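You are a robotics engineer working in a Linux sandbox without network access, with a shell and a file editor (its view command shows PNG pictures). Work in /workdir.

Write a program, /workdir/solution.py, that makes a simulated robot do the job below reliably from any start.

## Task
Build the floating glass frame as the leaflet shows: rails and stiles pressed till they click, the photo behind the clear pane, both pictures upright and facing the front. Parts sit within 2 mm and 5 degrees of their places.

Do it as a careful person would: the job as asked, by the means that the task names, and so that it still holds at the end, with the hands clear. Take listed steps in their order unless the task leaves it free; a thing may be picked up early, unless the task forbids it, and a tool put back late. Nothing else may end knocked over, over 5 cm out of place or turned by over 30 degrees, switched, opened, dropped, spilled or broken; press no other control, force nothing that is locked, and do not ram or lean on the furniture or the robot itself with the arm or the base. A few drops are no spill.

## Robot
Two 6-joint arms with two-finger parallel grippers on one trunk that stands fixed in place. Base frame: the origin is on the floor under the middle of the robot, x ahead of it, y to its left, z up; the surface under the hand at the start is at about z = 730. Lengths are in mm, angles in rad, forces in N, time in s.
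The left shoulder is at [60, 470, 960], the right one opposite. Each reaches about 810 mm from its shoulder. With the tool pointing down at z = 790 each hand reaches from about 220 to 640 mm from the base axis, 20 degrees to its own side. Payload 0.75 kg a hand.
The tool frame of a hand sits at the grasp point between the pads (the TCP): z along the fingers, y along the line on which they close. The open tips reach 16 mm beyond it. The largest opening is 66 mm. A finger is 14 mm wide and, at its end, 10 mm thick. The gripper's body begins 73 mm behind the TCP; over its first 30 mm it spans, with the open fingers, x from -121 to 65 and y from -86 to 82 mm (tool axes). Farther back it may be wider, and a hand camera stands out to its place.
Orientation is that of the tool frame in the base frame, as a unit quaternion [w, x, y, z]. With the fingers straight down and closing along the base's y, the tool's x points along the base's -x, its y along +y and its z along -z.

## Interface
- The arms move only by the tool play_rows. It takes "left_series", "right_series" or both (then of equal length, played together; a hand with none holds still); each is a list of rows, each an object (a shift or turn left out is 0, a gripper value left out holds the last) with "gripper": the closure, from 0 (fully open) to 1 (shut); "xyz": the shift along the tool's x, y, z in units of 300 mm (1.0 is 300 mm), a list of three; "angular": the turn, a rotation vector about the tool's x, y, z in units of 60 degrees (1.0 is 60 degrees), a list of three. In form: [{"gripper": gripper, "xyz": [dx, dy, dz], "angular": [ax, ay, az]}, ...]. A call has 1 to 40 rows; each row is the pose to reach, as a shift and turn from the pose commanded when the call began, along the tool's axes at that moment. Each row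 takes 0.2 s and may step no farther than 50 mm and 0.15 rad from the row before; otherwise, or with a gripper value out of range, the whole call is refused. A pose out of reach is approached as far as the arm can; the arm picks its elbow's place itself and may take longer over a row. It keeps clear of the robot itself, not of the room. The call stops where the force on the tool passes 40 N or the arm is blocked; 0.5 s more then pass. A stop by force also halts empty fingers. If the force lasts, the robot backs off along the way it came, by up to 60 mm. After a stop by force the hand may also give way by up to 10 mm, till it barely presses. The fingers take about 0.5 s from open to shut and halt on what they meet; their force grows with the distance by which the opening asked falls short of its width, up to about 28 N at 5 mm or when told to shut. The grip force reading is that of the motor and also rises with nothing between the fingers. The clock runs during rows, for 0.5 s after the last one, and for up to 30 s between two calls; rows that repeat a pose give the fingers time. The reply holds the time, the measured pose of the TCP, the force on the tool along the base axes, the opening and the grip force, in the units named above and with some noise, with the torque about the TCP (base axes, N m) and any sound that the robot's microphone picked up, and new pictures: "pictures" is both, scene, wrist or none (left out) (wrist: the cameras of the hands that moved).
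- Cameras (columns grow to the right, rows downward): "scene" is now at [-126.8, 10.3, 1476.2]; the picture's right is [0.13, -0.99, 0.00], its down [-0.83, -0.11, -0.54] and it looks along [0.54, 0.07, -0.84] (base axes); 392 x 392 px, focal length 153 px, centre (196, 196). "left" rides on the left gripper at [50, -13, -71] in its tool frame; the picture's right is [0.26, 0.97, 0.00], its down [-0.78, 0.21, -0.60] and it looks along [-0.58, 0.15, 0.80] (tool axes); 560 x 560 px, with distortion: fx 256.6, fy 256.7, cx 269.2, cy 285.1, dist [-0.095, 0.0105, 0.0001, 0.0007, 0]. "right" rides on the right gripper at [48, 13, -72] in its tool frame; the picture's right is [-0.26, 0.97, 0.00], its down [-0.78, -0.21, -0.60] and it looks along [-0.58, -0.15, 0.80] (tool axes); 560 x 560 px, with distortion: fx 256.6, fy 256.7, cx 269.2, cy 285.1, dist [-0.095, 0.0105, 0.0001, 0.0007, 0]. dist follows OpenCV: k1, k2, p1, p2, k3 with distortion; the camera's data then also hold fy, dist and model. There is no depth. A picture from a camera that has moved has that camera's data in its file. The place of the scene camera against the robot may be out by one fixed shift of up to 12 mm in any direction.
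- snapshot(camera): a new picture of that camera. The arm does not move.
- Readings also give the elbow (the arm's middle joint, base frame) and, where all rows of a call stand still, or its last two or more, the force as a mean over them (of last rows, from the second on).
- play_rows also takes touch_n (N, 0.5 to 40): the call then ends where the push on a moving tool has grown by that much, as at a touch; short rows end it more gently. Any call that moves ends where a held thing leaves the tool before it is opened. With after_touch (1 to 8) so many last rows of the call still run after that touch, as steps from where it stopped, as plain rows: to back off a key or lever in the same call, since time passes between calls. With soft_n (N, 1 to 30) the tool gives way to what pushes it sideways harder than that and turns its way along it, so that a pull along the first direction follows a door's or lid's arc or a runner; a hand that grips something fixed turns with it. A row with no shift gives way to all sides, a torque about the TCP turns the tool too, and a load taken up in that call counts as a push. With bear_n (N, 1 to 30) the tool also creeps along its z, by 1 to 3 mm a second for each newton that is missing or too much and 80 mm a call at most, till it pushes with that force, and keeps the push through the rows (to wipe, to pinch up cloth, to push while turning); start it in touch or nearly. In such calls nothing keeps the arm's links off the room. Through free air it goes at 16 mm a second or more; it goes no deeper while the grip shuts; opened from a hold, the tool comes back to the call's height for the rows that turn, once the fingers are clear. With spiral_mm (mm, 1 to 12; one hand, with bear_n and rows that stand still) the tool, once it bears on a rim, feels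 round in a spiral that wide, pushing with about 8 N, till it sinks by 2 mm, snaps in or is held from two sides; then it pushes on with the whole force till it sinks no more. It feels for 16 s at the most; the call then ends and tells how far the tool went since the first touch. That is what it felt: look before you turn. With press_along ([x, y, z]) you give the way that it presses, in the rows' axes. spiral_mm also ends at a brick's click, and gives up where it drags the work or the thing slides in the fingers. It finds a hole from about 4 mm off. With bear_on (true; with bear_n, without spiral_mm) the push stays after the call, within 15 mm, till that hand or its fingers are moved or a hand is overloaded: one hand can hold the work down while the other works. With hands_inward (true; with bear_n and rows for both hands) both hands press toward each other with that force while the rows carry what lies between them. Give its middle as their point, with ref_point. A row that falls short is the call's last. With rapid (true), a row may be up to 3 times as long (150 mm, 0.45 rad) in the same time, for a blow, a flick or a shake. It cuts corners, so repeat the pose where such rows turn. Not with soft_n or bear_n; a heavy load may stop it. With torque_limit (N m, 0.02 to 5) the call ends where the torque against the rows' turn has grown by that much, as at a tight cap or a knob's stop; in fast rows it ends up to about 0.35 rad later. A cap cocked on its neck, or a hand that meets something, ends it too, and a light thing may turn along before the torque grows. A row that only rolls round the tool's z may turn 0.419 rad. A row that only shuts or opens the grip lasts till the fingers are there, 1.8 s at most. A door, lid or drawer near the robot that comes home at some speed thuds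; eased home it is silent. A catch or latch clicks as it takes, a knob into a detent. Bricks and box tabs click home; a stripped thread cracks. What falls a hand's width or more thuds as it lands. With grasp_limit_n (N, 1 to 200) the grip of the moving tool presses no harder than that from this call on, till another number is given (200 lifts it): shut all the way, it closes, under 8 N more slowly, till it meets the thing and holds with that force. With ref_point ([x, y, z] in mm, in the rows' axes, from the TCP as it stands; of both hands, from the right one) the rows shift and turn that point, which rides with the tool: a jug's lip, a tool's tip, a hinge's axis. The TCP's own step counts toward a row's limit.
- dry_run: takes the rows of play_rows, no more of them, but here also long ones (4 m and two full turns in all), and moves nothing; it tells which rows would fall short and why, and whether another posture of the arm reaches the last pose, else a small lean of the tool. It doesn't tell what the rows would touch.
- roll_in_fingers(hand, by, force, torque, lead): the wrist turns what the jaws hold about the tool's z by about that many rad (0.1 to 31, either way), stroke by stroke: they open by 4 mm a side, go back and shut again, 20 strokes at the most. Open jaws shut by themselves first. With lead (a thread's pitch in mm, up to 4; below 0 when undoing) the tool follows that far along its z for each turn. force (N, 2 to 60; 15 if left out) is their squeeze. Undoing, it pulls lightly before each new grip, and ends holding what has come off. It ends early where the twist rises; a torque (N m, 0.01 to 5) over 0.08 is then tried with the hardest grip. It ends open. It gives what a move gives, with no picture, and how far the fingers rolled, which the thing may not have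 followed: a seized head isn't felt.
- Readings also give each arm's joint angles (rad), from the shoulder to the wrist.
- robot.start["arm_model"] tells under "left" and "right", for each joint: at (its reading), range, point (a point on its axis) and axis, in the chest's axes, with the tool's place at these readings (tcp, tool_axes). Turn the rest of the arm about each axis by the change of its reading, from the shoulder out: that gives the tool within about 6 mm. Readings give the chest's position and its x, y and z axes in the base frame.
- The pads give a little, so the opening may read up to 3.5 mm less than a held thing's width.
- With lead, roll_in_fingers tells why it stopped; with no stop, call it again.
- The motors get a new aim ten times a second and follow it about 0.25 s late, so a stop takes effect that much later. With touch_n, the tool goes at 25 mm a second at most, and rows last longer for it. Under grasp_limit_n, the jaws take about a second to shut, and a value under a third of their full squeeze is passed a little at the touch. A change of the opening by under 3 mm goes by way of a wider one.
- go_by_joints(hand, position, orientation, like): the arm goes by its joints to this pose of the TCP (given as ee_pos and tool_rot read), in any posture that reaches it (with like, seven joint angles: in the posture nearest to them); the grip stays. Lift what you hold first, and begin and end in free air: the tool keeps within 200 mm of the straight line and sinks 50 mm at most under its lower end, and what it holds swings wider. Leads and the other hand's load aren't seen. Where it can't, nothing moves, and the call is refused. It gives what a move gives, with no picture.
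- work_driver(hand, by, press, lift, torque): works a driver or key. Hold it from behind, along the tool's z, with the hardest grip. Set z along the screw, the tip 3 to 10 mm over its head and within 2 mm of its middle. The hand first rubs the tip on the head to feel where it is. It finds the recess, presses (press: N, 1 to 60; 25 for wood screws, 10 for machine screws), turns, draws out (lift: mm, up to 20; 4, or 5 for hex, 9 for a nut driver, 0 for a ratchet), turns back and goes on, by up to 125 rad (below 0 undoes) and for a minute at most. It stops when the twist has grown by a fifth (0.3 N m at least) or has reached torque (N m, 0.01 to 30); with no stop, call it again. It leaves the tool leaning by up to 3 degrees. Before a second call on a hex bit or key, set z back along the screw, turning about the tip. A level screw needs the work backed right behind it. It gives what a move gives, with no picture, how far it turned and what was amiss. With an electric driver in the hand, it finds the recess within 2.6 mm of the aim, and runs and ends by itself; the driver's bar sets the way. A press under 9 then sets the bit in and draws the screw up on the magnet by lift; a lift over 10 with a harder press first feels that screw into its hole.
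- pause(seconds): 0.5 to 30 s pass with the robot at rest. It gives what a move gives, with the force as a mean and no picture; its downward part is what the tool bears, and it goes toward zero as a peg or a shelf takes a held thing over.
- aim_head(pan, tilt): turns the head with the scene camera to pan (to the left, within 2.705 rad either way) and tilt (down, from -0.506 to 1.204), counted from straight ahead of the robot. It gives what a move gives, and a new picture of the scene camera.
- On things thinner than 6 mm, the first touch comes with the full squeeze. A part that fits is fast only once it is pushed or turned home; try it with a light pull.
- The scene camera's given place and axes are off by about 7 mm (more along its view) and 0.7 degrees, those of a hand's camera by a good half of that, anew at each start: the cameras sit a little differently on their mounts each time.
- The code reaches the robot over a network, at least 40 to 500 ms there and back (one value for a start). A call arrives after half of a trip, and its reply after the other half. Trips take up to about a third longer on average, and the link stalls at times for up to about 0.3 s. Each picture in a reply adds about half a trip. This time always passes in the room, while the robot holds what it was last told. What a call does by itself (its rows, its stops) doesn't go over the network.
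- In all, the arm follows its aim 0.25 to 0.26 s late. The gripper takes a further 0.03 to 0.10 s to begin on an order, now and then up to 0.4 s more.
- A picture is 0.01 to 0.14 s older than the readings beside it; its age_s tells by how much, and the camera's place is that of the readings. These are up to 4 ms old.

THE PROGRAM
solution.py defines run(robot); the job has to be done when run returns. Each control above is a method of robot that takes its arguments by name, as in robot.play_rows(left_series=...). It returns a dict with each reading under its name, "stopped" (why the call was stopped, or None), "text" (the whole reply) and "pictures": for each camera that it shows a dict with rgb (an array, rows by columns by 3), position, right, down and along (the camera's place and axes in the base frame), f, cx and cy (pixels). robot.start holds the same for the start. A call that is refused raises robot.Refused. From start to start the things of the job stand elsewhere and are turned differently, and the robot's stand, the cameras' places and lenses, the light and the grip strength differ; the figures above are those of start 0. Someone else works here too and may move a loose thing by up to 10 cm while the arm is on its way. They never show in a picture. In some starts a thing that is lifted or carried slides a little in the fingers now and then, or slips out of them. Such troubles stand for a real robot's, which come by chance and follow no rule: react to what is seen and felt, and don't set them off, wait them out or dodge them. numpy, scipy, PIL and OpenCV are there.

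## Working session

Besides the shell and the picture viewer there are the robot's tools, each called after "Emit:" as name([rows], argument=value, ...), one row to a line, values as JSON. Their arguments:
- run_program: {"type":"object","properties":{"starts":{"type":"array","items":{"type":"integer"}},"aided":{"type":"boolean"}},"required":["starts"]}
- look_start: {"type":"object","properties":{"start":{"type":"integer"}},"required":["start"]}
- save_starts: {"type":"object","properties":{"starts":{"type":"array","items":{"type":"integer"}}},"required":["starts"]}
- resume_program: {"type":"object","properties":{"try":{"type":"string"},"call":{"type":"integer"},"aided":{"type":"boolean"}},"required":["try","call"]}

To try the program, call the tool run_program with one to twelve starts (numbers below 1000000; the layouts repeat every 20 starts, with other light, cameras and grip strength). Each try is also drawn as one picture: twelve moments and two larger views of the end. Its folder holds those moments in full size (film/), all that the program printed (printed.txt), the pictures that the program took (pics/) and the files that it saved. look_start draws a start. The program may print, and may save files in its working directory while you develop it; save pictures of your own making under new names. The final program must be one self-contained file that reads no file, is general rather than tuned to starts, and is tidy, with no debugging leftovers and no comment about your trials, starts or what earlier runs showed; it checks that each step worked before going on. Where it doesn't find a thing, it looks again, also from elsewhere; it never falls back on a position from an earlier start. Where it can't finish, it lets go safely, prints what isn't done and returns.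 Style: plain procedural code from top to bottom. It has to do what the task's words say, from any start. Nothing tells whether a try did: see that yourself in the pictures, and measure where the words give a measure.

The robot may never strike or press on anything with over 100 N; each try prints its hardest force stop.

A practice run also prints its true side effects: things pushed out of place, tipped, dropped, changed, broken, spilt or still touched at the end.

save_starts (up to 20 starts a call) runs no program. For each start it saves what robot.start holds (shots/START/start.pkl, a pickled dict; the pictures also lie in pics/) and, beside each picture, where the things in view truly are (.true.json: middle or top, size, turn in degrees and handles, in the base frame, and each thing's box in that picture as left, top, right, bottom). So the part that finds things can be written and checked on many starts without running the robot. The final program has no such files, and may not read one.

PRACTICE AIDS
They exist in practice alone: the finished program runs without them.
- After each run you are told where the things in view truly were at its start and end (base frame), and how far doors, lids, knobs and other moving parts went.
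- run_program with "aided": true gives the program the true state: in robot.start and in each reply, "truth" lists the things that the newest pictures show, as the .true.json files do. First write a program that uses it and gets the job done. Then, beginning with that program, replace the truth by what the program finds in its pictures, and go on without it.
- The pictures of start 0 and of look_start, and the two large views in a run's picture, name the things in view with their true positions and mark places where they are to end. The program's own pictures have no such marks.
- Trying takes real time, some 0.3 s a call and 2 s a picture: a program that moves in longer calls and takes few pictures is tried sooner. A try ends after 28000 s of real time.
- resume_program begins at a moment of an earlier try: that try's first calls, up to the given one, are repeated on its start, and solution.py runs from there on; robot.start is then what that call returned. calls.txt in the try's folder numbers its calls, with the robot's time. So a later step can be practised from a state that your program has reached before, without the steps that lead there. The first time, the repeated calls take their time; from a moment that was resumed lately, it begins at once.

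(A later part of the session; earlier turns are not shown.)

```bash
cd /workdir && for d in runs/03[3568]_*; do echo "$(basename $d): $(grep 'PLAN backdrop' $d/log.txt | sed 's/.*PLAN backdrop //; s/camx \[[^]]*\]//; s/stop \[[^]]*\]/STOP/; s/ [0-9.]*s$//; s/  */ /g' | tr '\n' '|') $(awk '/BEGIN carry_over backdrop/{f=1} f&&/REL backdrop/{print; exit}' $d/log.txt | sed 's/.*REL backdrop//; s/plinth.*//; s/  */ /g')"; done | cut -c1-260
```

```text
033_start120: right cost 2.1 pad [ 0. -32. 203.] dir [ 0. 0.74 -0.67] stop None|  low [-0.3 5.6 41.4] z [41.4 55.7 55.8] rot [ 4.6 -0. -0.2] 
033_start121: right cost 2.3 pad [ 0. -32. 203.] dir [ 0. 0.87 -0.5 ] stop None|  low [ 5. 5.9 44.7] z [44.8 56.7 56.8] rot [ 3.8 -1. -0.3] 
033_start122: right cost 2.1 pad [ 0. -32. 203.] dir [ 0. 0.74 -0.67] stop None|  low [ 6.6 7.1 41.1] z [41.1 57.5 57.5] rot [ 5.2 -0.6 -0.2] 
033_start123: right cost 2.1 pad [ 0. -32. 203.] dir [ 0. 0.74 -0.67] stop None|  low [ 0.5 4.3 40.7] z [40.8 55.6 55.6] rot [ 4.7 -0.5 -0.2] 
033_start124: right cost 2.5 pad [ 0. -32. 203.] dir [ 0. 0.95 -0.31] STOP|left cost 2.5 pad [ 0. 32. 203.] dir [ 0. -0.95 -0.31] stop None|  low [ 2.5 -8.9 45.3] z [45.4 54.7 54.8] rot [-3. 0.5 -0.3] 
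033_start125:  
033_start126:  
033_start127: right cost 2.1 pad [ 0. -32. 203.] dir [ 0. 0.74 -0.67] stop None|  low [ 4.8 3.6 46.7] z [46.7 57.8 57.8] rot [ 3.5 -0.3 -0. ] 
033_start128: right cost 2.5 pad [ 0. -32. 203.] dir [ 0. 0.95 -0.31] stop None|  low [ 4.4 -0.1 47.1] z [47.1 56.2 56.3] rot [ 2.9 -0.4 0.2] 
033_start129: right cost 2.3 pad [ 0. -32. 203.] dir [ 0. 0.87 -0.5 ] STOP|left cost 0.6 pad [ 0. 0. 203.] dir [ 0. -0.57 -0.82] stop None|  low [-1.4 -3.2 40.5] z [40.6 53.4 53.5] rot [-4.1 0.6 0.6] 
033_start130: right cost 1.2 pad [ 0. -16. 203.] dir [ 0. 0.57 -0.82] stop None|  low [ 1.5 4.8 42.8] z [42.8 54.1 54.1] rot [ 3.6 -0.2 -0.1] 
033_start131: right cost 2.3 pad [ 0. -32. 203.] dir [ 0. 0.87 -0.5 ] stop None|  low [ 5.6 3.4 42.7] z [42.7 55.8 55.9] rot [ 4.2 -0.8 0.4] 
035_start132: right cost 2.3 pad [ 0. -32. 203.] dir [ 0. 0.87 -0.5 ] stop None|  low [ 6.5 3. 41.5] z [41.5 53.9 53.9] rot [ 4. -0.8 0.2] 
035_start135: right cost 0.6 pad [ 0. 0. 203.] dir [ 0. 0.57 -0.82] stop None|  low [ 5.4 1.6 42.9] z [43. 50.4 50.5] rot [ 2.4 -1.2 0. ] 
035_start136:  
035_start137: right cost 0.6 pad [ 0. 0. 203.] dir [ 0. 0.57 -0.82] stop None|  low [ 2.2 6.2 42.9] z [42.9 60.1 60.2] rot [ 5.5 -0.3 -0.2] 
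035_start138: right cost 2.1 pad [ 0. -32. 203.] dir [ 0. 0.74 -0.67] stop None|  low [ 3.4 6. 43.7] z [43.8 54.2 54.3] rot [ 3.4 -0.6 0.3] 
035_start139: right cost 2.1 pad [ 0. -32. 203.] dir [ 0. 0.74 -0.67] stop None|  low [ 3.8 5.5 41.5] z [41.5 53.6 53.6] rot [ 3.8 -0.5 0.3] 
035_start140: right cost 2.1 pad [ 0. -32. 203.] dir [ 0. 0.74 -0.67] stop None|  low [ 5.7 3.5 41.2] z [41.3 54.7 54.7] rot [ 4.3 -0.8 -0.5] 
035_start141: right cost 2.3 pad [ 0. -32. 203.] dir [ 0. 0.87 -0.5 ] stop None|  low [ 0.8 3.8 44.7] z [44.7 55.2 55.2] rot [ 3.3 -0.3 -0.1] 
035_start144: right cost 2.5 pad [ 0. -32. 203.] dir [ 0. 0.95 -0.31] STOP|left cost 2.5 pad [ 0. 32. 203.] dir [ 0. -0.95 -0.31] stop None|  low [ 0.3 -3.4 37.4] z [37.5 47.8 47.8] rot [-3.3 0.7 -0.1] 
035_start148: right cost 2.5 pad [ 0. -32. 203.] dir [ 0. 0.95 -0.31] stop None|  low [ 6.2 1.6 40.9] z [41. 50.5 50.6] rot [ 3. -0.9 0.1] 
035_start153: right cost 2.5 pad [ 0. -32. 203.] dir [ 0. 0.95 -0.31] STOP|left cost 2.5 pad [ 0. 32. 203.] dir [ 0. -0.95 -0.31] stop None|  low [-1.1 -6.8 40.4] z [40.5 52.4 52.4] rot [-3.8 0.5 -0.2] 
035_start154:  
036_start136: right cost 2.1 pad [ 0. -32. 195.] dir [ 0. 0.74 -0.67] STOP|left cost 0.6 pad [ 0. 0. 195.] dir [ 0. -0.57 -0.82] stop None|  low [-0.9 8.1 35.3] z [35.3 35.7 35.7] rot [-0.1 0.6 0. ] 
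036_start148: right cost 3.1 pad [ 0. -48. 195.] dir [ 0. 0.95 -0.31] stop None|  low [ 3.1 3. 42.5] z [42.5 54.5 54.6] rot [ 3.8 -0.5 0.3] 
036_start154: right cost 0.6 pad [ 0. 0. 195.] dir [ 0. 0.57 -0.82] stop None|  low [ 3.6 4.8 42.2] z [42.2 53.6 53.6] rot [ 3.6 -0.5 -0. ] 
036_start160: right cost 2.1 pad [ 0. -32. 195.] dir [ 0. 0.74 -0.67] stop None|  low [ 5.1 4.9 45.8] z [45.8 57.5 57.6] rot [ 3.8 -0.9 0.4] 
036_start161: right cost 2.1 pad [ 0. -32. 195.] dir [ 0. 0.74 -0.67] stop None|  low [ 3.6 4.3 41.7] z [41.8 53.1 53.2] rot [ 3.6 -0.7 0.2] 
036_start163: right cost 2.1 pad [ 0. -32. 195.] dir [ 0. 0.74 -0.67] stop None|  low [ 4. 5.5 44.5] z [44.5 57.3 57.3] rot [ 4.1 -0.8 -0.2] 
036_start164: right cost 3.1 pad [ 0. -48. 195.] dir [ 0. 0.95 -0.31] STOP|left cost 2.5 pad [ 0. 32. 195.] dir [ 0. -0.95 -0.31] stop None|  low [-3.1 -4.5 35.9] z [36. 46. 46.1] rot [-3.2 1. 0. ] 
036_start166: right cost 2.1 pad [ 0. -32. 195.] dir [ 0. 0.74 -0.67] STOP|left cost 0.6 pad [ 0. 0. 195.] dir [ 0. -0.57 -0.82] stop None|  low [ 0.6 -2.6 46.9] z [47. 56.7 56.8] rot [-3.1 0.4 -0. ] 
036_start170: right cost 1.2 pad [ 0. -16. 195.] dir [ 0. 0.57 -0.82] stop None|  low [ 4.5 6. 41.4] z [41.5 52.1 52.1] rot [ 3.4 -0.5 -0.8] 
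036_start171: right cost 2.3 pad [ 0. -32. 195.] dir [ 0. 0.87 -0.5 ] stop None|  low [ 2.6 5.1 43. ] z [43.1 55.7 55.8] rot [ 4. -0.6 0.3] 
036_start175: right cost 0.6 pad [ 0. 0. 195.] dir [ 0. 0.57 -0.82] stop None|  low [ 3.9 3.7 45.9] z [46. 57.7 57.8] rot [ 3.8 -1.2 -0.3] 
036_start179: right cost 2.1 pad [ 0. -32. 195.] dir [ 0. 0.74 -0.67] stop None|  low [ 4.8 3.8 43.8] z [43.8 55.1 55.2] rot [ 3.6 -0.9 0.1] 
038_start181:  
038_start192: right cost 2.3 pad [ 0. -32. 195.] dir [ 0. 0.87 -0.5 ] stop None|  low [ 2.7 3.8 44.2] z [44.3 55.3 55.4] rot [ 3.6 -0.7 -0. ] 
038_start193: right cost 3.1 pad [ 0. -48. 195.] dir [ 0. 0.95 -0.31] STOP|left cost 3.1 pad [ 0. 48. 195.] dir [ 0. -0.95 -0.31] stop None|  low [ 1.7 -7.1 41.8] z [41.8 47.2 47.3] rot [-1.7 0.3 -0.4] 
038_start194: right cost 0.6 pad [ 0. 0. 195.] dir [ 0. 0.57 -0.82] stop None|  low [ 2.7 4.6 45.8] z [45.9 58.2 58.3] rot [ 3.9 -0.8 -0.2] 
038_start195: right cost 0.6 pad [ 0. 0. 195.] dir [ 0. 0.57 -0.82] stop None|  low [ 4.2 5.3 42.2] z [42.3 54.1 54.2] rot [ 3.8 -0.6 0.2] 
038_start196: right cost 2.1 pad [ 0. -32. 195.] dir [ 0. 0.74 -0.67] STOP|left cost 0.6 pad [ 0. 0. 195.] dir [ 0. -0.57 -0.82] stop None|  low [ 0.8 -4.1 43.6] z [43.6 54.7 54.7] rot [-3.5 0.3 0.2] 
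038_start197: right cost 0.6 pad [ 0. 0. 195.] dir [ 0. 0.57 -0.82] stop None|  low [ 3.3 3.2 41.7] z [41.7 53.1 53.1] rot [ 3.6 -0.4 0.2] 
038_start198: right cost 2.1 pad [ 0. -32. 195.] dir [ 0. 0.74 -0.67] stop None|  low [ 5.9 2.7 44. ] z [44. 54.5 54.6] rot [ 3.4 -0.9 0.3] 
038_start199: right cost 2.1 pad [ 0. -32. 195.] dir [ 0. 0.74 -0.67] stop None|  low [ 4. 6.3 42.3] z [42.3 54.5 54.6] rot [ 3.9 -0.8 0.6] 
038_start201: right cost 2.1 pad [ 0. -32. 195.] dir [ 0. 0.74 -0.67] stop None|  low [ 3.6 6.6 45.5] z [45.6 57.1 57.2] rot [ 3.7 -1.3 0.6] 
038_start204: right cost 3.1 pad [ 0. -48. 195.] dir [ 0. 0.95 -0.31] STOP|left cost 2.5 pad [ 0. 32. 195.] dir [ 0. -0.95 -0.31] stop None|  low [ -0.8 -15.4 26.1] z [26.2 41. 41.1] rot [-4.7 -0.7 -0.2] 
038_start213: right cost 3.1 pad [ 0. -48. 195.] dir [ 0. 0.95 -0.31] STOP|right cost 1.9 pad [ 0. -32. 195.] dir [ 0. 0.57 -0.82] STOP|left cost 3.1 pad [ 0. 48. 195.] dir [ 0. -0.95 -0.31] stop None|  low [ 6.5 21.8 47.4] z [47.7 58.6 58.9] rot [-3.5 -3.4 2.
```

```bash
cd /workdir && ls && wc -l src/*.py && cat src/5see.py
```

```text
build.py
dev
lg
lq
lr
ph
pics
resume.txt
runs
shots
solution.py
src
src_v1
src_v2
src_v3
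src_v4
src_v5
src_v6
src_v7
src_v8
start0
tab.py
   78 src/1geo.py
  135 src/2shapes.py
  255 src/3vis.py
  380 src/4arm.py
  360 src/5see.py
  317 src/6act.py
  311 src/7fit.py
   73 src/8main.py
 1909 total

# ---------------------------------------------------------------- looking


def calibrate_camera(hand, picture):
    """Where the camera truly sits on the hand, from the two fingers in its picture."""
    fingers = [node(shift(y=side * ARM[hand]["opening"] / 2), form=finger_shape(side)) for side in (-1, 1)]
    s = -1 if hand == "left" else 1
    axes = {"right": [-s * .256, .967, 0], "down": [-.776, -s * .205, -.598], "along": [-.577, -s * .153, .802]}
    camera = node(camera_pose({"position": [48.4, s * 12.9, -72.1], **axes}), spread((5, 5, 7), .3))
    best_fit([make_view(picture, camera)], fingers, [camera], lambda c: c[:, 0].sum() > .75 * c[:, 1].sum(),
             (1, 1, 1, 1.3, 1.3, 1.6))
    ARM[hand]["camera"] = node(camera["T"], parent=ARM[hand]["tool"])
    ARM[hand]["view"] = make_view(picture, ARM[hand]["camera"])


def robot_nodes():
    """The robot, as things that hide others."""
    nodes = [node(np.eye(4), form=shape([(s, HAND) for s in surroundings()[:4]]))]
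    for hand, arm in ARM.items():
        links = [apply(inv(tool(hand)), solid) for solid in arm_solids(hand, arm["q"])[:2]]
        nodes.append(node(np.eye(4), None, arm["tool"],
                          shape([(s, HAND) for s in hand_solids(arm["opening"], 1.5) + links])))
    return nodes


def on_table(mm, degrees, T=np.eye(4)):
    """Covariance of the pose of a thing that may slide and turn on the table."""
    return spread((mm, mm, .01), (.002, .002, degrees), T)


def loosen(name, mm, degrees):
    """Allow for a thing having moved: anyhow in a hand, else on the table, along with what it stands in."""
    if holder(name):
        THING[name]["cov"] = THING[name]["cov"] + spread(mm, degrees)
    else:
        base = chain(THING[name])[0]
        base["cov"] = base["cov"] + on_table(mm, degrees, base["T"])


def lodge(thing, parent, home, mm, degrees):
    """Let a thing stand in a stand or a seat, which keeps it within some mm and degrees of a pose on its parent."""
    slack = spread(mm, degrees)
    thing.update(T=home, cov=slack, parent=parent, home=home, slack=slack)
    return thing


def in_stand(name, board):
    home = shift(*STANDS[name], 4) @ turn(Y, -1.2)
    return lodge(node(None, form=SHAPES[name]), board, home, (.7, 1, .3), (.1, .7, .3))


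def age(name):
    """Trust a thing's pose a little less than after the last look; a lodged thing is drawn to its home."""
    thing = THING[name]
    if holder(name) or thing["parent"] is None:
        loosen(name, *((.3, .3) if holder(name) else (.02, .01) if name == "plinth" else (.3, .15)))
    else:
        thing["T"] = thing["home"] @ from_twist(.8 * twist(inv(thing["home"]) @ thing["T"]))
        thing["cov"] = .64 * thing["cov"] + .36 * thing["slack"]


def shows(count, share=.45):
    """Whether enough of a thing's expected edge points were found, also of those that tell its place lengthwise."""
    return count[0] >= max(15, .5 * count[1]) and count[3] >= min(share * count[4] - 3, 20)


def merit(counts):
    return 3 * counts[:, 0].sum() - 2 * counts[:, 1].sum()


def snapshots(hands):
    for hand in hands:
        ARM[hand]["view"] = make_view(call("snapshot", camera=hand)["pictures"][hand], ARM[hand]["camera"])
    return [ARM[hand]["view"] for hand in hands]


def interpret(views, wanted=()):
    """Fit arms and things to the views. Returns, by name, the found and the expected edge points of each thing."""
    names = list(THING)
    before = {name: save([THING[name]]) for name in names}
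    for name in names:
        age(name)
    priors = {hand: predict_tool(hand) for hand in HANDS}
    lodged = [name for name in names if THING[name]["parent"] and not holder(name) and name not in wanted]
    free = [ARM[hand]["tool"] for hand in HANDS] + [THING[name] for name in names if name not in lodged]

    def good(counts):
        return shows(counts.sum(0)) and all(shows(counts[names.index(name)]) for name in wanted)

    counts = best_fit(views, list(THING.values()) + robot_nodes(), free, good, (1, 1.5, 2.5, 4),
                      [THING[name] for name in lodged])
    for name, count in zip(names, counts):
        near = min(apart(where(view["node"]), where(THING[name]))[0] for view in views) < 380
        if not (shows(count) and (near or name in [*wanted, "board"])):
            restore(before[name])
    for hand in HANDS:
        if shows(counts.sum(0)) and counts[:, 0].sum() > 60:
            learn_arm(hand, *priors[hand])
        take_reading(hand)
    return dict(zip(names, counts))


def look(hands, wanted=()):
    """Take new pictures with these hands. Returns whether they show the wanted things where they were expected."""
    counts = interpret(snapshots(hands), wanted)
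    return all(shows(counts[name]) for name in wanted)


def likeliest(views, name, starts, cov):
    """Fit a thing from several starting poses. Returns the fitted pose that explains the views best."""
    free = [THING[name]] + [ARM[hand]["tool"] for hand in HANDS]
    before, tries = save(free), []
    for T in starts:
        THING[name].update(T=T, cov=cov)
        found, expected = fit(views, list(THING.values()) + robot_nodes(), free).sum(0)[:2]
        tries.append((found - .4 * expected, THING[name]["T"]))
        restore(before)
    return max(tries, key=lambda t: t[0])[1]


def dark_patches(view, hiding, region, size, patch, colour, count, least):
    """Poses of the rectangles of a given size that stand out darkest in a colour in a level region, best first."""
    cell = 4
    xs, ys = (np.arange(-s / 2, s / 2, cell) for s in size)
    grid = np.stack([*np.meshgrid(xs, ys, indexing="ij"), np.zeros((len(xs), len(ys)))], axis=2)
    points = apply(region, grid.reshape(-1, 3))
    pixels = project(view, apply(inv(where(view["node"])), points)).reshape(len(xs), len(ys), 2).astype(np.float32)
    light = cv2.remap(np.log(view["image"]) @ np.float32(colour), pixels, None, cv2.INTER_LINEAR)
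    seen = in_sight(view, hiding, points).reshape(light.shape)
    if seen.sum() < 100:
        return []
    light[~seen] = np.median(light[seen])
    half = int(np.hypot(*patch) / 2 + 24) // cell
    offsets = np.stack(np.mgrid[-half:half + 1, -half:half + 1], axis=2) * cell
    yaws, scores = np.arange(-90, 90, 5), []
    for yaw in yaws:
        local = offsets @ turn(Z, yaw)[:2, :2]
        beyond = (np.abs(local) - np.divide(patch, 2)).max(2)
        rim = (beyond > 6) & (beyond < 22)
        inside, *sides = (cv2.filter2D(light, -1, (m / m.sum()).astype(np.float32))
                          for m in (beyond < 0, rim & (local[..., 0] > 0), rim & (local[..., 0] < 0)))
        scores.append((np.min(sides, axis=0) + np.mean(sides, axis=0)) / 2 - inside)
    best, turned = np.max(scores, axis=0), np.argmax(scores, axis=0)
    found = []
    while len(found) < count and best.max() > least:
        at = np.unravel_index(best.argmax(), best.shape)
        T = pose(grid[at]) @ turn(Z, yaws[turned[at]])
        found.append(region @ T)
        best[(np.abs(apply(inv(T), grid)[..., :2]) < np.multiply(patch, .8) + 6).all(2)] = 0
    return found


def find_kit(view):
    """Find the plinth and the board with its stands in a view of the scene camera."""
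    hiding, top, tries = robot_nodes(), BOARD_TOP + PLINTH_HEIGHT, []
    for T in dark_patches(view, hiding, shift(520, 0, top), (640, 1000), (110, 220), (-1, 2.5, -1), 3, .1) * 2:
        kit = {"plinth": node(T, spread((8, 8, 6), (.3, .3, 3)), form=SHAPES["plinth"])}
        kit["board"] = node(shift(-50, 0, -PLINTH_HEIGHT), spread((15, 15, .1), (0, 0, 1.5)), kit["plinth"],
                            SHAPES["board"])
        kit.update({name: in_stand(name, kit["board"]) for name in STANDS})
        counts = fit([view], list(kit.values()) + hiding, [kit["plinth"], kit["board"]])
        tries.append((merit(counts), shows(counts[0]), kit))
    _, found, kit = max(tries, key=lambda t: t[0], default=(0, False, None))
    if found:
        kit["plinth"].update(T=levelled(kit["plinth"]["T"], shift(z=top)), cov=on_table(.05, .02))
        kit["board"].update(T=levelled(where(kit["board"]), shift(z=BOARD_TOP)), parent=None, cov=on_table(6, 1))
        THING.update(kit)
    return found


def black_patches(view):
    """Where a view shows what may be rails or stiles lying on the board, other than those that are known."""
    region, hiding = where(THING["board"]) @ shift(z=14), list(THING.values()) + robot_nodes()
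    known = body([s for name in THING if name != "board" for s in bulk(name)] + bulk("board")[1:])[0]
    return [T for T in dark_patches(view, hiding, region, (360, 810), (30, 134), (1, .5, -.5), 6, .45)
            if distance(T[None, :3, 3], known) > 20]


def end_misfit(view, stile, others):
    """How badly the colours around a stile's two ends agree with a drawing of its tenon and dowel (a logarithm)."""
    camera, misfit = where(view["node"]), 0
    grid = np.mgrid[-16:17, -16:17].reshape(2, -1).T
    for end in apply(where(stile), [[0, 0, -3], [0, 0, STILE_LENGTH + 3]]):
        points = end + grid @ camera[:3, :2].T
        pixels = project(view, apply(inv(camera), points)).astype(np.float32)
        _, material, normal, _ = cast([stile] + others, camera[:3, 3], unit(points - camera[:3, 3]))
        pale, black = material == PALE, np.isin(material, (BLACK, HOLLOW))
        drawing = np.c_[pale, black, pale * normal[:, 2], black * normal[:, 2]].reshape(33, 33, 4)
        terms = np.c_[cv2.GaussianBlur(drawing, (0, 0), 1).reshape(-1, 4), grid, np.ones(len(grid))]
        used, errors = in_picture(view, pixels) & (pale | black | (material == BOARD)), []
        for nudge in itertools.product((-1, -.5, 0, .5, 1), repeat=2):
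            colour = np.log(cv2.remap(view["image"], pixels[None] + np.float32(nudge), None, cv2.INTER_LINEAR)[0, used])
            hue = colour - .9 * colour.mean(1, keepdims=True)
            errors.append(np.sum((terms[used] @ np.linalg.lstsq(terms[used], hue, rcond=None)[0] - hue) ** 2))
        misfit += np.log(min(errors) / (used.sum() + 1) + 1e-6)
    return misfit


def right_way_round(view, stile):
    """How much better a view agrees with a stile as it is thought to lie than with its ends exchanged."""
    others = [thing for thing in THING.values() if thing is not stile] + robot_nodes()
    return end_misfit(view, node(where(stile) @ END_FOR_END, form=STILE), others) - end_misfit(view, stile, others)


def lay(view, others, patch, form, lie=np.eye(4)):
    """A black part fitted to a patch on the board, starting from several turns, and the counts of its edge points."""
    tries = []
    for yaw in (0, -6, 6, 0):
        T = patch @ shift(z=-14) @ turn(Z, yaw) @ lie
        part = node(T, spread((6, 6, .4), (.3, .3, 3), T), form=form)
        count = fit([view], [part] + others, [part])[0] + 1e-3
        tries.append((merit(count[None]), node(levelled(part["T"], T), on_table(1, .5, part["T"]), form=form), count))
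        if count[0] > .9 * count[1]:
            break
    return max(tries, key=lambda t: t[0])[1:]


def identify(view, patch):
    """Which of the unknown black parts lies at a patch: its name and node, or None where the view leaves a doubt."""
    others = list(THING.values()) + robot_nodes()
    if in_sight(view, others, apply(patch, box(-10, 10, -74, 74, 0, 10))).sum() < 7:
        return None
    if "bottom rail" not in THING:
        rail, (found, _, possible, _, _) = lay(view, others, patch, SHAPES["bottom rail"])
        if found > max(80, .8 * possible):
            return "bottom rail", rail
        if found > .65 * possible and all(name in THING for name in STILES):
            return None
    for name in [name for name in STILES if name not in THING][:1]:
        for lie, enough in zip(STILE_LIES, (.15, .15, .22, .22)):
            stile, (found, expected, *_) = lay(view, others, patch, STILE, lie)
            if found > max(65, .88 * expected) and right_way_round(view, stile) > enough:
                return name, stile
    if "top rail" not in THING and all(name in THING for name in STILES):    # it has no marks of its own
        rail, (found, expected, *_) = lay(view, others, patch, SHAPES["top rail"])
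        if found > max(50, .8 * expected):
            return "top rail", rail
    return None


def view_from(hand, T):
    """The view that the hand's camera would have with the tool at T, and the hand that would be in it."""
    base = node(T, spread(2, .7))
    return ({**ARM[hand]["view"], "node": node(ARM[hand]["camera"]["T"], parent=base)},
            node(np.eye(4), None, base, ARM[hand]["open hand"]))


def go_and_face(hand, spot, distances, worth, extra=()):
    """Take an empty hand to where its camera gets the view of a spot that is worth the most."""
    if ARM[hand]["opening"] < 60:
        set_grip(hand, 66)
    mover, world = body(carried(hand)), obstacles(hand, extra=extra)
    candidates = []
    for _ in range(4000):
        T = pose(spot) @ aim(RNG.uniform(-180, 180), RNG.uniform(0, 85), RNG.uniform(-180, 180))
        candidates.append(posture(hand, T @ shift(RNG.uniform(-10, 60), 0, -RNG.uniform(*distances))))
    candidates = [q for q in candidates if q is not None]
    candidates.sort(key=lambda q: way_length(q, ARM[hand]["q"]) * RNG.uniform(.3, 1))
    free = list(itertools.islice((q for q in candidates if clearance(hand, q, mover, world) > 30), 70))
    if not free:
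        raise Trouble(f"the {hand} hand finds no place to look from")
    scores = [worth(*view_from(hand, frames(ARM[hand]["geometry"], q)[-1])) - way_length(q, ARM[hand]["q"]) / 5000
              for q in free]
    travel(hand, free[int(np.argmax(scores))])


def overlook(hand, patch):
    """Go to where the hand's camera shows a patch of the board whole, with what lies around it and the plinth."""
    spot = patch[:3, 3]
    whole = apply(patch, RNG.uniform(-1, 1, (80, 3)) * [28, 95, 14])
    area = spot + RNG.uniform(-1, 1, (80, 3)) * [100, 130, 0]
    anchor = apply(where(THING["plinth"]), SHAPES["plinth"]["points"][::12] * [1, 1, 0])
    hiding = list(THING.values()) + robot_nodes()[2 - HANDS.index(hand):][:1]

    def worth(view, own_hand):
        steep = -unit(spot - where(view["node"])[:3, 3])[2]
        shares = [in_sight(view, hiding + [own_hand], points).mean() for points in (whole, area, anchor)]
        return np.dot(shares, [3, 1, .4]) + steep

    go_and_face(hand, spot, (170, 260), worth)


def forget(name):
    """Drop what is known of a rail or stile. Returns the patch of the board at which to look for it first."""
    middle = bulk(name)[0].mean(0)
    del THING[name]
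    return shift(*middle[:2], BOARD_TOP + 14)


def search_board(hints=()):
    """Find the rails and stiles that are not known, looking closely at one dark patch after the other.

    One part may have been taken for another, so those that a close view does not bear out are sought anew."""
    hands = [hand for hand in HANDS if not held(hand)]
    hints = [*hints, *black_patches(scene_view())]
    for attempt in range(1, 25):
        if all(name in THING for name in RAILS + STILES):
            return
        board = where(THING["board"])
        hint = hints.pop(0) if hints else board @ shift(RNG.uniform(-110, 20), (0, 250, -250)[attempt % 3], 14)
        hand = min(hands, key=lambda h: apart(SHOULDERS[h], hint)[0])
        overlook(hand, hint)
        view, = snapshots([hand])
        for name, (found, expected, *_) in interpret([view]).items():
            if name in RAILS + STILES and THING[name]["parent"] is None:
                near = apart(where(view["node"]), where(THING[name]))[0] < 350
                if attempt % 8 == 0 or near and found < .55 * expected - 12:
                    hints.append(forget(name))
        patches = black_patches(view)
        for patch in patches + patches[::-1]:
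            hints = [T for T in hints if apart(T, patch)[0] > 35]
            if any(apart(patch, pose(bulk(name)[0].mean(0)))[0] < 30 for name in THING):
                continue
            part = apart(where(view["node"]), patch)[0] < 400 and identify(view, patch)
            if part:
                THING.update([part])
            else:
                hints.append(patch)
    raise Trouble("not all rails and stiles are to be found")


def scene_view():
    picture = call("snapshot", camera="scene")["pictures"]["scene"]
    return make_view(picture, node(camera_pose(picture)))


def find_plinth():
    """Find the plinth again, with what stands on it, by fitting it to the scene camera's picture from many places."""
    view, plinth, tries = scene_view(), THING["plinth"], []
    things, last = [thing for thing in THING.values() if chain(thing)[0] is plinth], plinth["T"]
    hiding = [THING[name] for name in STANDS if chain(THING[name])[0] is not plinth] + robot_nodes()
    for x, y in itertools.product(range(-100, 101, 25), repeat=2):
        if np.hypot(x, y) < 115:
            plinth.update(T=shift(x, y) @ last, cov=spread((9, 9, 6), (.3, .3, 4)))
            counts = fit([view], things + hiding, [plinth])
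            tries.append((merit(counts[:len(things)]), levelled(plinth["T"], last)))
    plinth.update(T=max(tries, key=lambda t: t[0])[1], cov=on_table(4, 1.5))


def get_bearings(robot):
    """Calibrate the cameras and find every part."""
    ROBOT.update(robot=robot, clicks=0, setbacks=0)
    THING.clear()
    for hand in HANDS:
        ARM[hand] = {"errors": np.zeros(30), "doubt": np.diag(ARM_DOUBT ** 2), "tool": node(np.eye(4)),
                     "side": np.zeros(6), "open hand": shape([(s, HAND) for s in hand_solids(66, 1.5)])}
    note_readings(robot.start)
    for hand in HANDS:
        ARM[hand]["command"] = ARM[hand]["read"] + lead(hand, ARM[hand]["read"], np.zeros(6))
        calibrate_camera(hand, robot.start["pictures"][hand])
    view = make_view(robot.start["pictures"]["scene"], node(camera_pose(robot.start["pictures"]["scene"])))
    for pan, tilt in ((0, 1), (.3, .85), (-.3, .85), (0, .7)):
        if find_kit(view):
            return search_board()
        for hand in HANDS:
            travel(hand, RESTING[hand])
        call("aim_head", pan=pan, tilt=tilt)
        view = scene_view()
    raise Trouble("the plinth is not to be seen")
```

```bash
cd /workdir && cat src/6act.py
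```

```text
# ---------------------------------------------------------------- how the parts go in

SUPPORTS = {**dict.fromkeys(STILES, ("bottom rail",)), **dict.fromkeys((*PANES, "top rail"), STILES)}
# How far above its place a part first meets its seat.
ENTRY = {"bottom rail": POCKET_DEPTH, "top rail": DOWEL_LENGTH, "backdrop": SLOT_DEPTH,
         **dict.fromkeys(STILES, TENON_LENGTH), **dict.fromkeys(PANES, STILE_LENGTH + GROOVE_DEPTH)}
# How far a part in its seat may be from its place, along and about the axes.
PLAY = {**dict.fromkeys(RAILS + STILES, ((.2, .2, .4), (.08, .08, .3))),
        **dict.fromkeys(PANES, ((.8, .4, .4), (.2, .6, .3))), "backdrop": ((.4, .8, .4), (.2, .6, .3))}
# A corner of the end with which a part enters its seat; of the top rail, the rear rim of a dowel hole.
FOOT = {"bottom rail": (14, 66, 0), **dict.fromkeys(STILES, (7.8, 3.8, -TENON_LENGTH)),
        **dict.fromkeys(PANES, (1.5, 52.5, 0)), "top rail": (-3, 57, 0), "backdrop": (2.5, 90, 0)}
# A part enters with one corner first. That corner is set in from the seat's walls along x and y (mm) while the part
# leans toward it (degrees). It dips so far (mm) before pushes along x, along y and down (N) slide it to the walls.
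# The top rail leans the other way, so that the rims of its holes catch on the dowels as it slides over them.
TACTICS = {
    "bottom rail": {"inset": (3, 4), "lean": (5, 1.2), "dip": 2, "push": (2.5, 2.5, 2)},
    **dict.fromkeys(STILES, {"inset": (2.5, 2), "lean": (6, 9), "dip": 1, "push": (2.2, 2, 2)}),
    "photo pane": {"inset": (1.75, 2.5), "lean": (0, 8), "dip": 5, "push": (0, 1.2, 0)},
    "clear pane": {"inset": (8, 9), "lean": (0, 11), "dip": 5, "push": (.8, 1.2, 0)},
    "top rail": {"inset": (2, 0), "lean": (-10, 0), "dip": -.5, "push": (2, 0, 2)},
    "backdrop": {"inset": (0, 4), "lean": (0, 4), "dip": 5, "push": (0, 1.5, 0)},
}
LAST_LEAN = .18    # the share of the lean that is left when all corners are in


def leading_corner(hand, name):
    """The signs along x and y of the corner that goes in first. An arm draws a part more gently than it pushes."""
    return np.array([1 if name in PANES else -1, 1 if hand == "left" else -1])


def over(hand, name, goal, height, inset=0.0, lean=0.0):
    """A part's pose with its leading corner over a goal on the plinth, with shares of the inset and of the lean."""
    corner, tactics = leading_corner(hand, name), TACTICS[name]
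    pivot = pose(goal[:3, 3] + np.multiply(FOOT[name], [*corner, 1]))
    about_y, about_x = lean * corner * tactics["lean"] * [1, -1]
    leaning = pivot @ turn(Y, about_y) @ turn(X, about_x) @ inv(pivot)
    return where(THING["plinth"]) @ shift(*-corner * tactics["inset"] * inset, height) @ leaning @ goal


def waiting(name):
    """Where a part waits, from its entering pose, to be looked at; a pane keeps off the other's look-alike rim."""
    return shift(-35 if name in PANES else 0, 0, 24)


# ---------------------------------------------------------------- choosing grips

PAD = shift(4, 0, 10)    # where the fingers touch, in the tool's frame
SPARE = 18               # how much wider than a part the fingers open around it


def grips(name):
    """The ways to hold a part: what speaks against each, the tool's pose in the part's frame, and the width held."""
    if name in STILES:
        ways = [(abs(z - 28) / 12 + abs(tilt - 60) / 30, shift(z=z) @ aim(azimuth, tilt), 28 if azimuth % 180 else 18)
                for z in (24, 34, 50, 70, 100) for tilt in (55, 65, 75, 90) for azimuth in (0, 90, 180, 270)]
    elif name in RAILS:
        ways = [(abs(y) / 12 + tilt / 40, shift(0, y, 10 if name == "top rail" else 17) @ aim(azimuth, tilt), 28)
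                for y in (0, -10, 10, -25, 25, -42, 42, -55, 55) for tilt in (0, 8, 15, 22, 30, 40, 48)
                for azimuth in (90, -90)]
    else:
        thick, half, top = SHAPES[name]["bulk"][0][7] * [2, 1, 1]
        ways = [(abs(y) / 25 + tilt / 60 + (20 - depth) / 6, shift(0, y, top - depth) @ aim(azimuth, tilt), thick)
                for y in np.linspace(-1, 1, 7) * min(.75 * half, 48) for tilt in (0, 20, 35, 48, 60, 72)
                for azimuth in (90, -90) for depth in (20, 12)]
    return [(cost, G @ turn(Z, roll) @ inv(PAD), width) for cost, G, width in ways for roll in (0, 180)]


def stand_back(width):
    """The shift of the tool from a grip to where the fingers are clear of the part; panes are gripped deeper."""
    return shift(z=-43 if width < 10 else -35)


def release(name, G):
    """How far above its place a part in the grip G must be let go: no finger fits between the two panes."""
    return PANE_HEIGHT - (G @ PAD)[2, 3] + 18 if name == "clear pane" else 0


def scene_with(name, T, extra=()):
    """The obstacles for a hand at a part that stands at T."""
    return body(surroundings([name]) + bulk(name, T) + list(extra))


def seat_scene(name):
    """The obstacles for a hand that fits a part."""
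    return body(surroundings(PANES if name in PANES else [name]))


@functools.lru_cache(maxsize=None)
def hand_bodies(opening):
    solids = hand_solids(opening)
    return body(solids[:6]), body(solids[6:])


def awkwardness(hand, poses, width, world, strict=True):
    """What speaks against taking a hand with open fingers through some tool poses; inf if it cannot be."""
    postures = []
    for T in poses:
        postures.append(posture(hand, T, 0 if strict else .1))
        if postures[-1] is None:
            return np.inf
    fingers, palm = hand_bodies(round(width + SPARE))
    room = min(min(4 * clearance(hand, q, fingers, world), clearance(hand, q, palm, world)) for q in postures[1:])
    margins = np.minimum(postures - LOWEST, HIGHEST - postures).min(0)
    strain = np.maximum([.15, .15, .35, .15, .25, .15] - margins, 0).max()
    return np.inf if room < (5 if strict else -3) else max(20 - room, 0) / 8 + 7 * strain


def taking(hand, grip, T, world):
    """The awkwardness of taking or leaving a part at T."""
    _, G, width = grip
    return awkwardness(hand, [shift(z=35) @ T @ G, T @ G, T @ G @ stand_back(width)], width, world)


def fitting(hand, name, grip, world, strict=True):
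    """The awkwardness of fitting a part with a grip, and the goal on the plinth that suits the grip best."""
    (_, G, width), options = grip, []
    for goal in [PLACES[name], PLACES[name] @ turn(Z, 180)][:1 if name in ("photo pane", "backdrop") else 2]:
        entering, leaving = over(hand, name, goal, ENTRY[name], 1, 1), over(hand, name, goal, release(name, G))
        upright = over(hand, name, goal, ENTRY[name] - 6)
        poses = [waiting(name) @ entering @ G, entering @ G, upright @ G, leaving @ G, leaving @ G @ stand_back(width)]
        options.append((awkwardness(hand, poses, width, world, strict), goal))
    return min(options, key=lambda option: option[0])


def plan(name):
    """The hand and the grip to take a part with, and where to bring it for another grip if that is needed.

    After setbacks, chance has a say, so that another grip gets its turn."""
    giver, T = holder(name), where(THING[name])
    ways = [(hand, grip) for hand in HANDS for grip in grips(name)]
    here, there = scene_with(name, T, arm_solids(giver, ARM[giver]["q"]) if giver else ()), seat_scene(name)
    own = np.array([grip[0] for _, grip in ways]) + RNG.uniform(0, .7 * ROBOT["setbacks"], len(ways))
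    to_take = np.array([np.inf if hand == giver else taking(hand, grip, T, here) for hand, grip in ways])
    to_fit = own + [fitting(hand, name, grip, there)[0] for hand, grip in ways]
    best = int(np.argmin(to_take + to_fit))
    options = [(to_take[best] + to_fit[best], *ways[best], None)]
    if options[0][0] > to_fit.min() + 3 and not (giver and name in STANDS):
        first, second = ([(costs[k], *ways[k]) for k in np.argsort(costs) if costs[k] < np.inf]
                         for costs in (to_take + .5 * own, to_fit))
        spots = meeting_spots(name) if name in STANDS else free_spots(name)
        options += [detour(name, stop, first if giver else first[:12], second[:20])
                    for stop in itertools.islice(spots, 240 if giver else 120)]
        if name in STILES and not giver and min(option[0] for option in options) == np.inf:
            options += ways_to_roll(name, first, ways)
    cost, hand, grip, stop = min(options, key=lambda option: option[0])
    if cost == np.inf:
        raise Trouble(f"no grip on the {name} leads to its place")
    return hand, grip, stop


def aloft(stop):
    return stop[2, 3] > BOARD_TOP + 50


def detour(name, stop, first, second):
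    """The best of the first ways to bring a part to a stop, at which one of the second ways takes it over."""
    world = scene_with(name, stop)
    leaving, hand, grip = min(((cost + taking(hand, grip, stop, world), hand, grip) for cost, hand, grip in first),
                              key=lambda way: way[0], default=(np.inf, None, None))
    if leaving == np.inf:
        return np.inf, hand, grip, stop
    if aloft(stop):
        world = scene_with(name, stop, arm_solids(hand, posture(hand, stop @ grip[1])))
    retaking = min((cost + taking(taker, new_grip, stop, world) for cost, taker, new_grip in second
                    if taker != hand or not aloft(stop)), default=np.inf)
    return 2 + .3 * leaving + retaking, hand, grip, stop


def ways_to_roll(name, first, ways):
    """Ways to pass a stile that lies on a wide face to the other hand, which can lay it on a narrow one."""
    at_top = [(cost, hand, grip) for cost, hand, grip in first if (grip[1] @ PAD)[2, 3] > 90]
    at_foot = [(0, hand, (cost, G, width)) for hand, (cost, G, width) in ways
               if (G @ PAD)[2, 3] < 40 and abs(G[0, 2]) > .99]
    return [detour(name, stop, [way], at_foot) for stop, way in zip(meeting_spots(name), itertools.cycle(at_top))]


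def free_spots(name):
    """Random poses in which a part would lie free on the board: as it lies now, or a held stile on a narrow face."""
    board = where(THING["board"])
    others = body([s for other in THING if other not in (name, "board") for s in bulk(other)] + bulk("board")[1:])[0]
    for _ in range(3000):
        T = shift(z=BOARD_TOP) @ STILE_LIES[0] @ turn(Z, RNG.choice([0, 180])) if holder(name) else where(THING[name])
        spot = apply(board, [RNG.uniform(-150, 50), RNG.uniform(-330, 330), 0]) * [1, 1, 0]
        stop = pose(spot) @ turn(Z, RNG.uniform(-180, 180)) @ pose(-bulk(name, T)[0].mean(0) * [1, 1, 0]) @ T
        points = body(bulk(name, stop))[1]
        if (np.abs(apply(inv(board), points)[:, :2]) < [172, 390]).all() and distance(points, others) > 20:
            yield stop


def meeting_spots(name):
    """Random poses in free air in which a part may pass from one hand to the other; a pane stays upright."""
    others = body(surroundings([name]))[0]
    for _ in range(1000):
        turned = turn(Z, RNG.uniform(-15, 15)) if name in STANDS else pose(R=Rotation.random(1, RNG)[0].as_matrix())
        stop = shift(*RNG.uniform([300, -100, 800], [520, 100, 1000])) @ turned
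        if distance(body(bulk(name, stop))[1], others) > 50:
            yield stop


# ---------------------------------------------------------------- taking and leaving parts


def tool_for(name, T):
    """The tool's pose that puts a held part at T."""
    return T @ inv(THING[name]["T"])


def reachable(hand, T):
    q = posture(hand, T, .1)
    if q is None:
        raise Trouble(f"the {hand} arm does not reach")
    return q


def take_hold(hand, name, G, width):
    """Close the fingers on a part, with the tool at G in the part's frame."""
    thing, eyes = THING[name], HANDS if holder(name) else [hand]
    set_grip(hand, width + SPARE)
    postures = [reachable(hand, where(thing) @ T) for T in (G @ stand_back(width), G)]
    make_way(hand, postures)
    travel(hand, postures[0])
    loosen(name, 2, .5)
    if not shows(interpret(snapshots(eyes), [name])[name], .45 if name in STANDS else .6):
        raise Missing(name, "is not where it was")
    if name in STILES and thing["parent"] is None and right_way_round(ARM[hand]["view"], thing) < -.12:
        thing["T"] = thing["T"] @ END_FOR_END
        raise Trouble(f"the {name} lies the other way round")
    settle(hand, where(thing) @ G @ stand_back(width) @ shift(z=10), (4, 2, 4), 2)
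    glide(hand, where(thing) @ G, 7)
    if look(eyes, [name]) or name in STANDS:    # a pane hardly shows edge on
        settle(hand, where(thing) @ G, (2, 1.2, 1.5))
        set_grip(hand, 0)
    if abs(ARM[hand]["opening"] + .8 - width) > min(3, width / 2):
        draw_back(hand, width + SPARE)
        raise Missing(name, "is not between the fingers")
    ARM[hand]["width"] = ARM[hand]["opening"]
    thing.update(T=inv(tool(hand)) @ where(thing), parent=ARM[hand]["tool"], cov=spread(1.5, 2), grip=(G, width))


def pick(name, hand, grip, stop):
    """Take a part from where it lies or stands, or from the other hand, and lift it clear."""
    (_, G, width), thing, giver = grip, THING[name], holder(name)
    take_hold(hand, name, G, width)
    thing["stop"] = stop
    if giver:
        thing["origin"] = thing["origin"] if stop is None else stop
        draw_back(giver, ARM[giver]["width"] + SPARE)
    else:
        thing["origin"] = where(thing)
        glide(hand, shift(z=35) @ tool(hand), 7)
    if giver or name not in STANDS:    # the hand's own camera sees a pane edge on
        look_at_held(HANDS if giver else [hand], name)


def look_at_held(hands, name, thorough=False):
    """Find a held part in new pictures, even if it has slid or swung in the fingers. Returns the counts of the fit."""
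    thing, views = THING[name], snapshots(hands)
    slides = [inv(tool(holder(name))) @ shift(z=-mm) @ where(thing) for mm in (0, 9, 18)]
    counts = interpret(views, [name])
    found, expected = counts[name][:2]
    lost = not shows(counts[name]) or found < (.5 if name in PANES else .62) * expected
    if lost or thorough:
        before = save([thing])
        swings = [PAD @ turn(Y, degrees) @ inv(PAD) @ slides[0] for degrees in range(-54, 55, 9) if degrees and lost]
        doubt = spread((5, 1, 5), (1.5, 4, 1.5), thing["T"])
        thing.update(T=likeliest(views, name, slides + swings, doubt), cov=spread(2, 2))
        again = interpret(views, [name])
        if shows(again[name]) and again[name][0] > max(1.05 * found, .62 * again[name][1]):
            return again
        restore(before)
    return counts


def draw_back(hand, opening):
    """Open the fingers and draw them back from a part, till they could shut or open wide without touching it."""
    set_grip(hand, opening)
    start, world = tool(hand), obstacles(hand)
    for back in range(35, 120, 20):
        if back > 35 and posture(hand, start @ shift(z=-back), .1) is None:
            return
        glide(hand, start @ shift(z=-back), 8)
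        if min(clearance(hand, ARM[hand]["q"], hand_bodies(width)[0], world) for width in (0, 33, 66)) > 6:
            return


def put_down(hand, name, stop):
    """Set a part down on the board or into its stand."""
    postures = [reachable(hand, tool_for(name, shift(z=height) @ stop)) for height in (35, 0)]
    make_way(hand, postures)
    travel(hand, postures[0])
    if name not in STANDS:
        look_at_held([hand], name)
    clear = 23 if name in STANDS else 4
    glide(hand, tool_for(name, shift(z=clear + 3) @ stop), 8)
    settle(hand, tool_for(name, shift(z=clear) @ stop), (2, .6, 2) if name in STANDS else 2.5)
    glide(hand, tool_for(name, shift(z=-1) @ stop), 2, touching=True)
    lying = node(stop, on_table(4, 2, stop), form=SHAPES[name])
    THING[name] = in_stand(name, THING["board"]) if name in STANDS else lying
    draw_back(hand, ARM[hand]["opening"] + SPARE)
    look([hand], [name])


def fetch(name):
    """Get a part into a hand, in a grip that suits its place. Returns the hand."""
    for _ in range(6):
        hand = holder(name)
        if hand and THING[name]["stop"] is None:
            return hand
        if hand and aloft(THING[name]["stop"]):
            travel(hand, reachable(hand, tool_for(name, THING[name]["stop"])))
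        elif hand:
            put_down(hand, name, THING[name]["stop"])
        pick(name, *plan(name))
    raise Trouble(f"the {name} does not get into a suitable grip")
```

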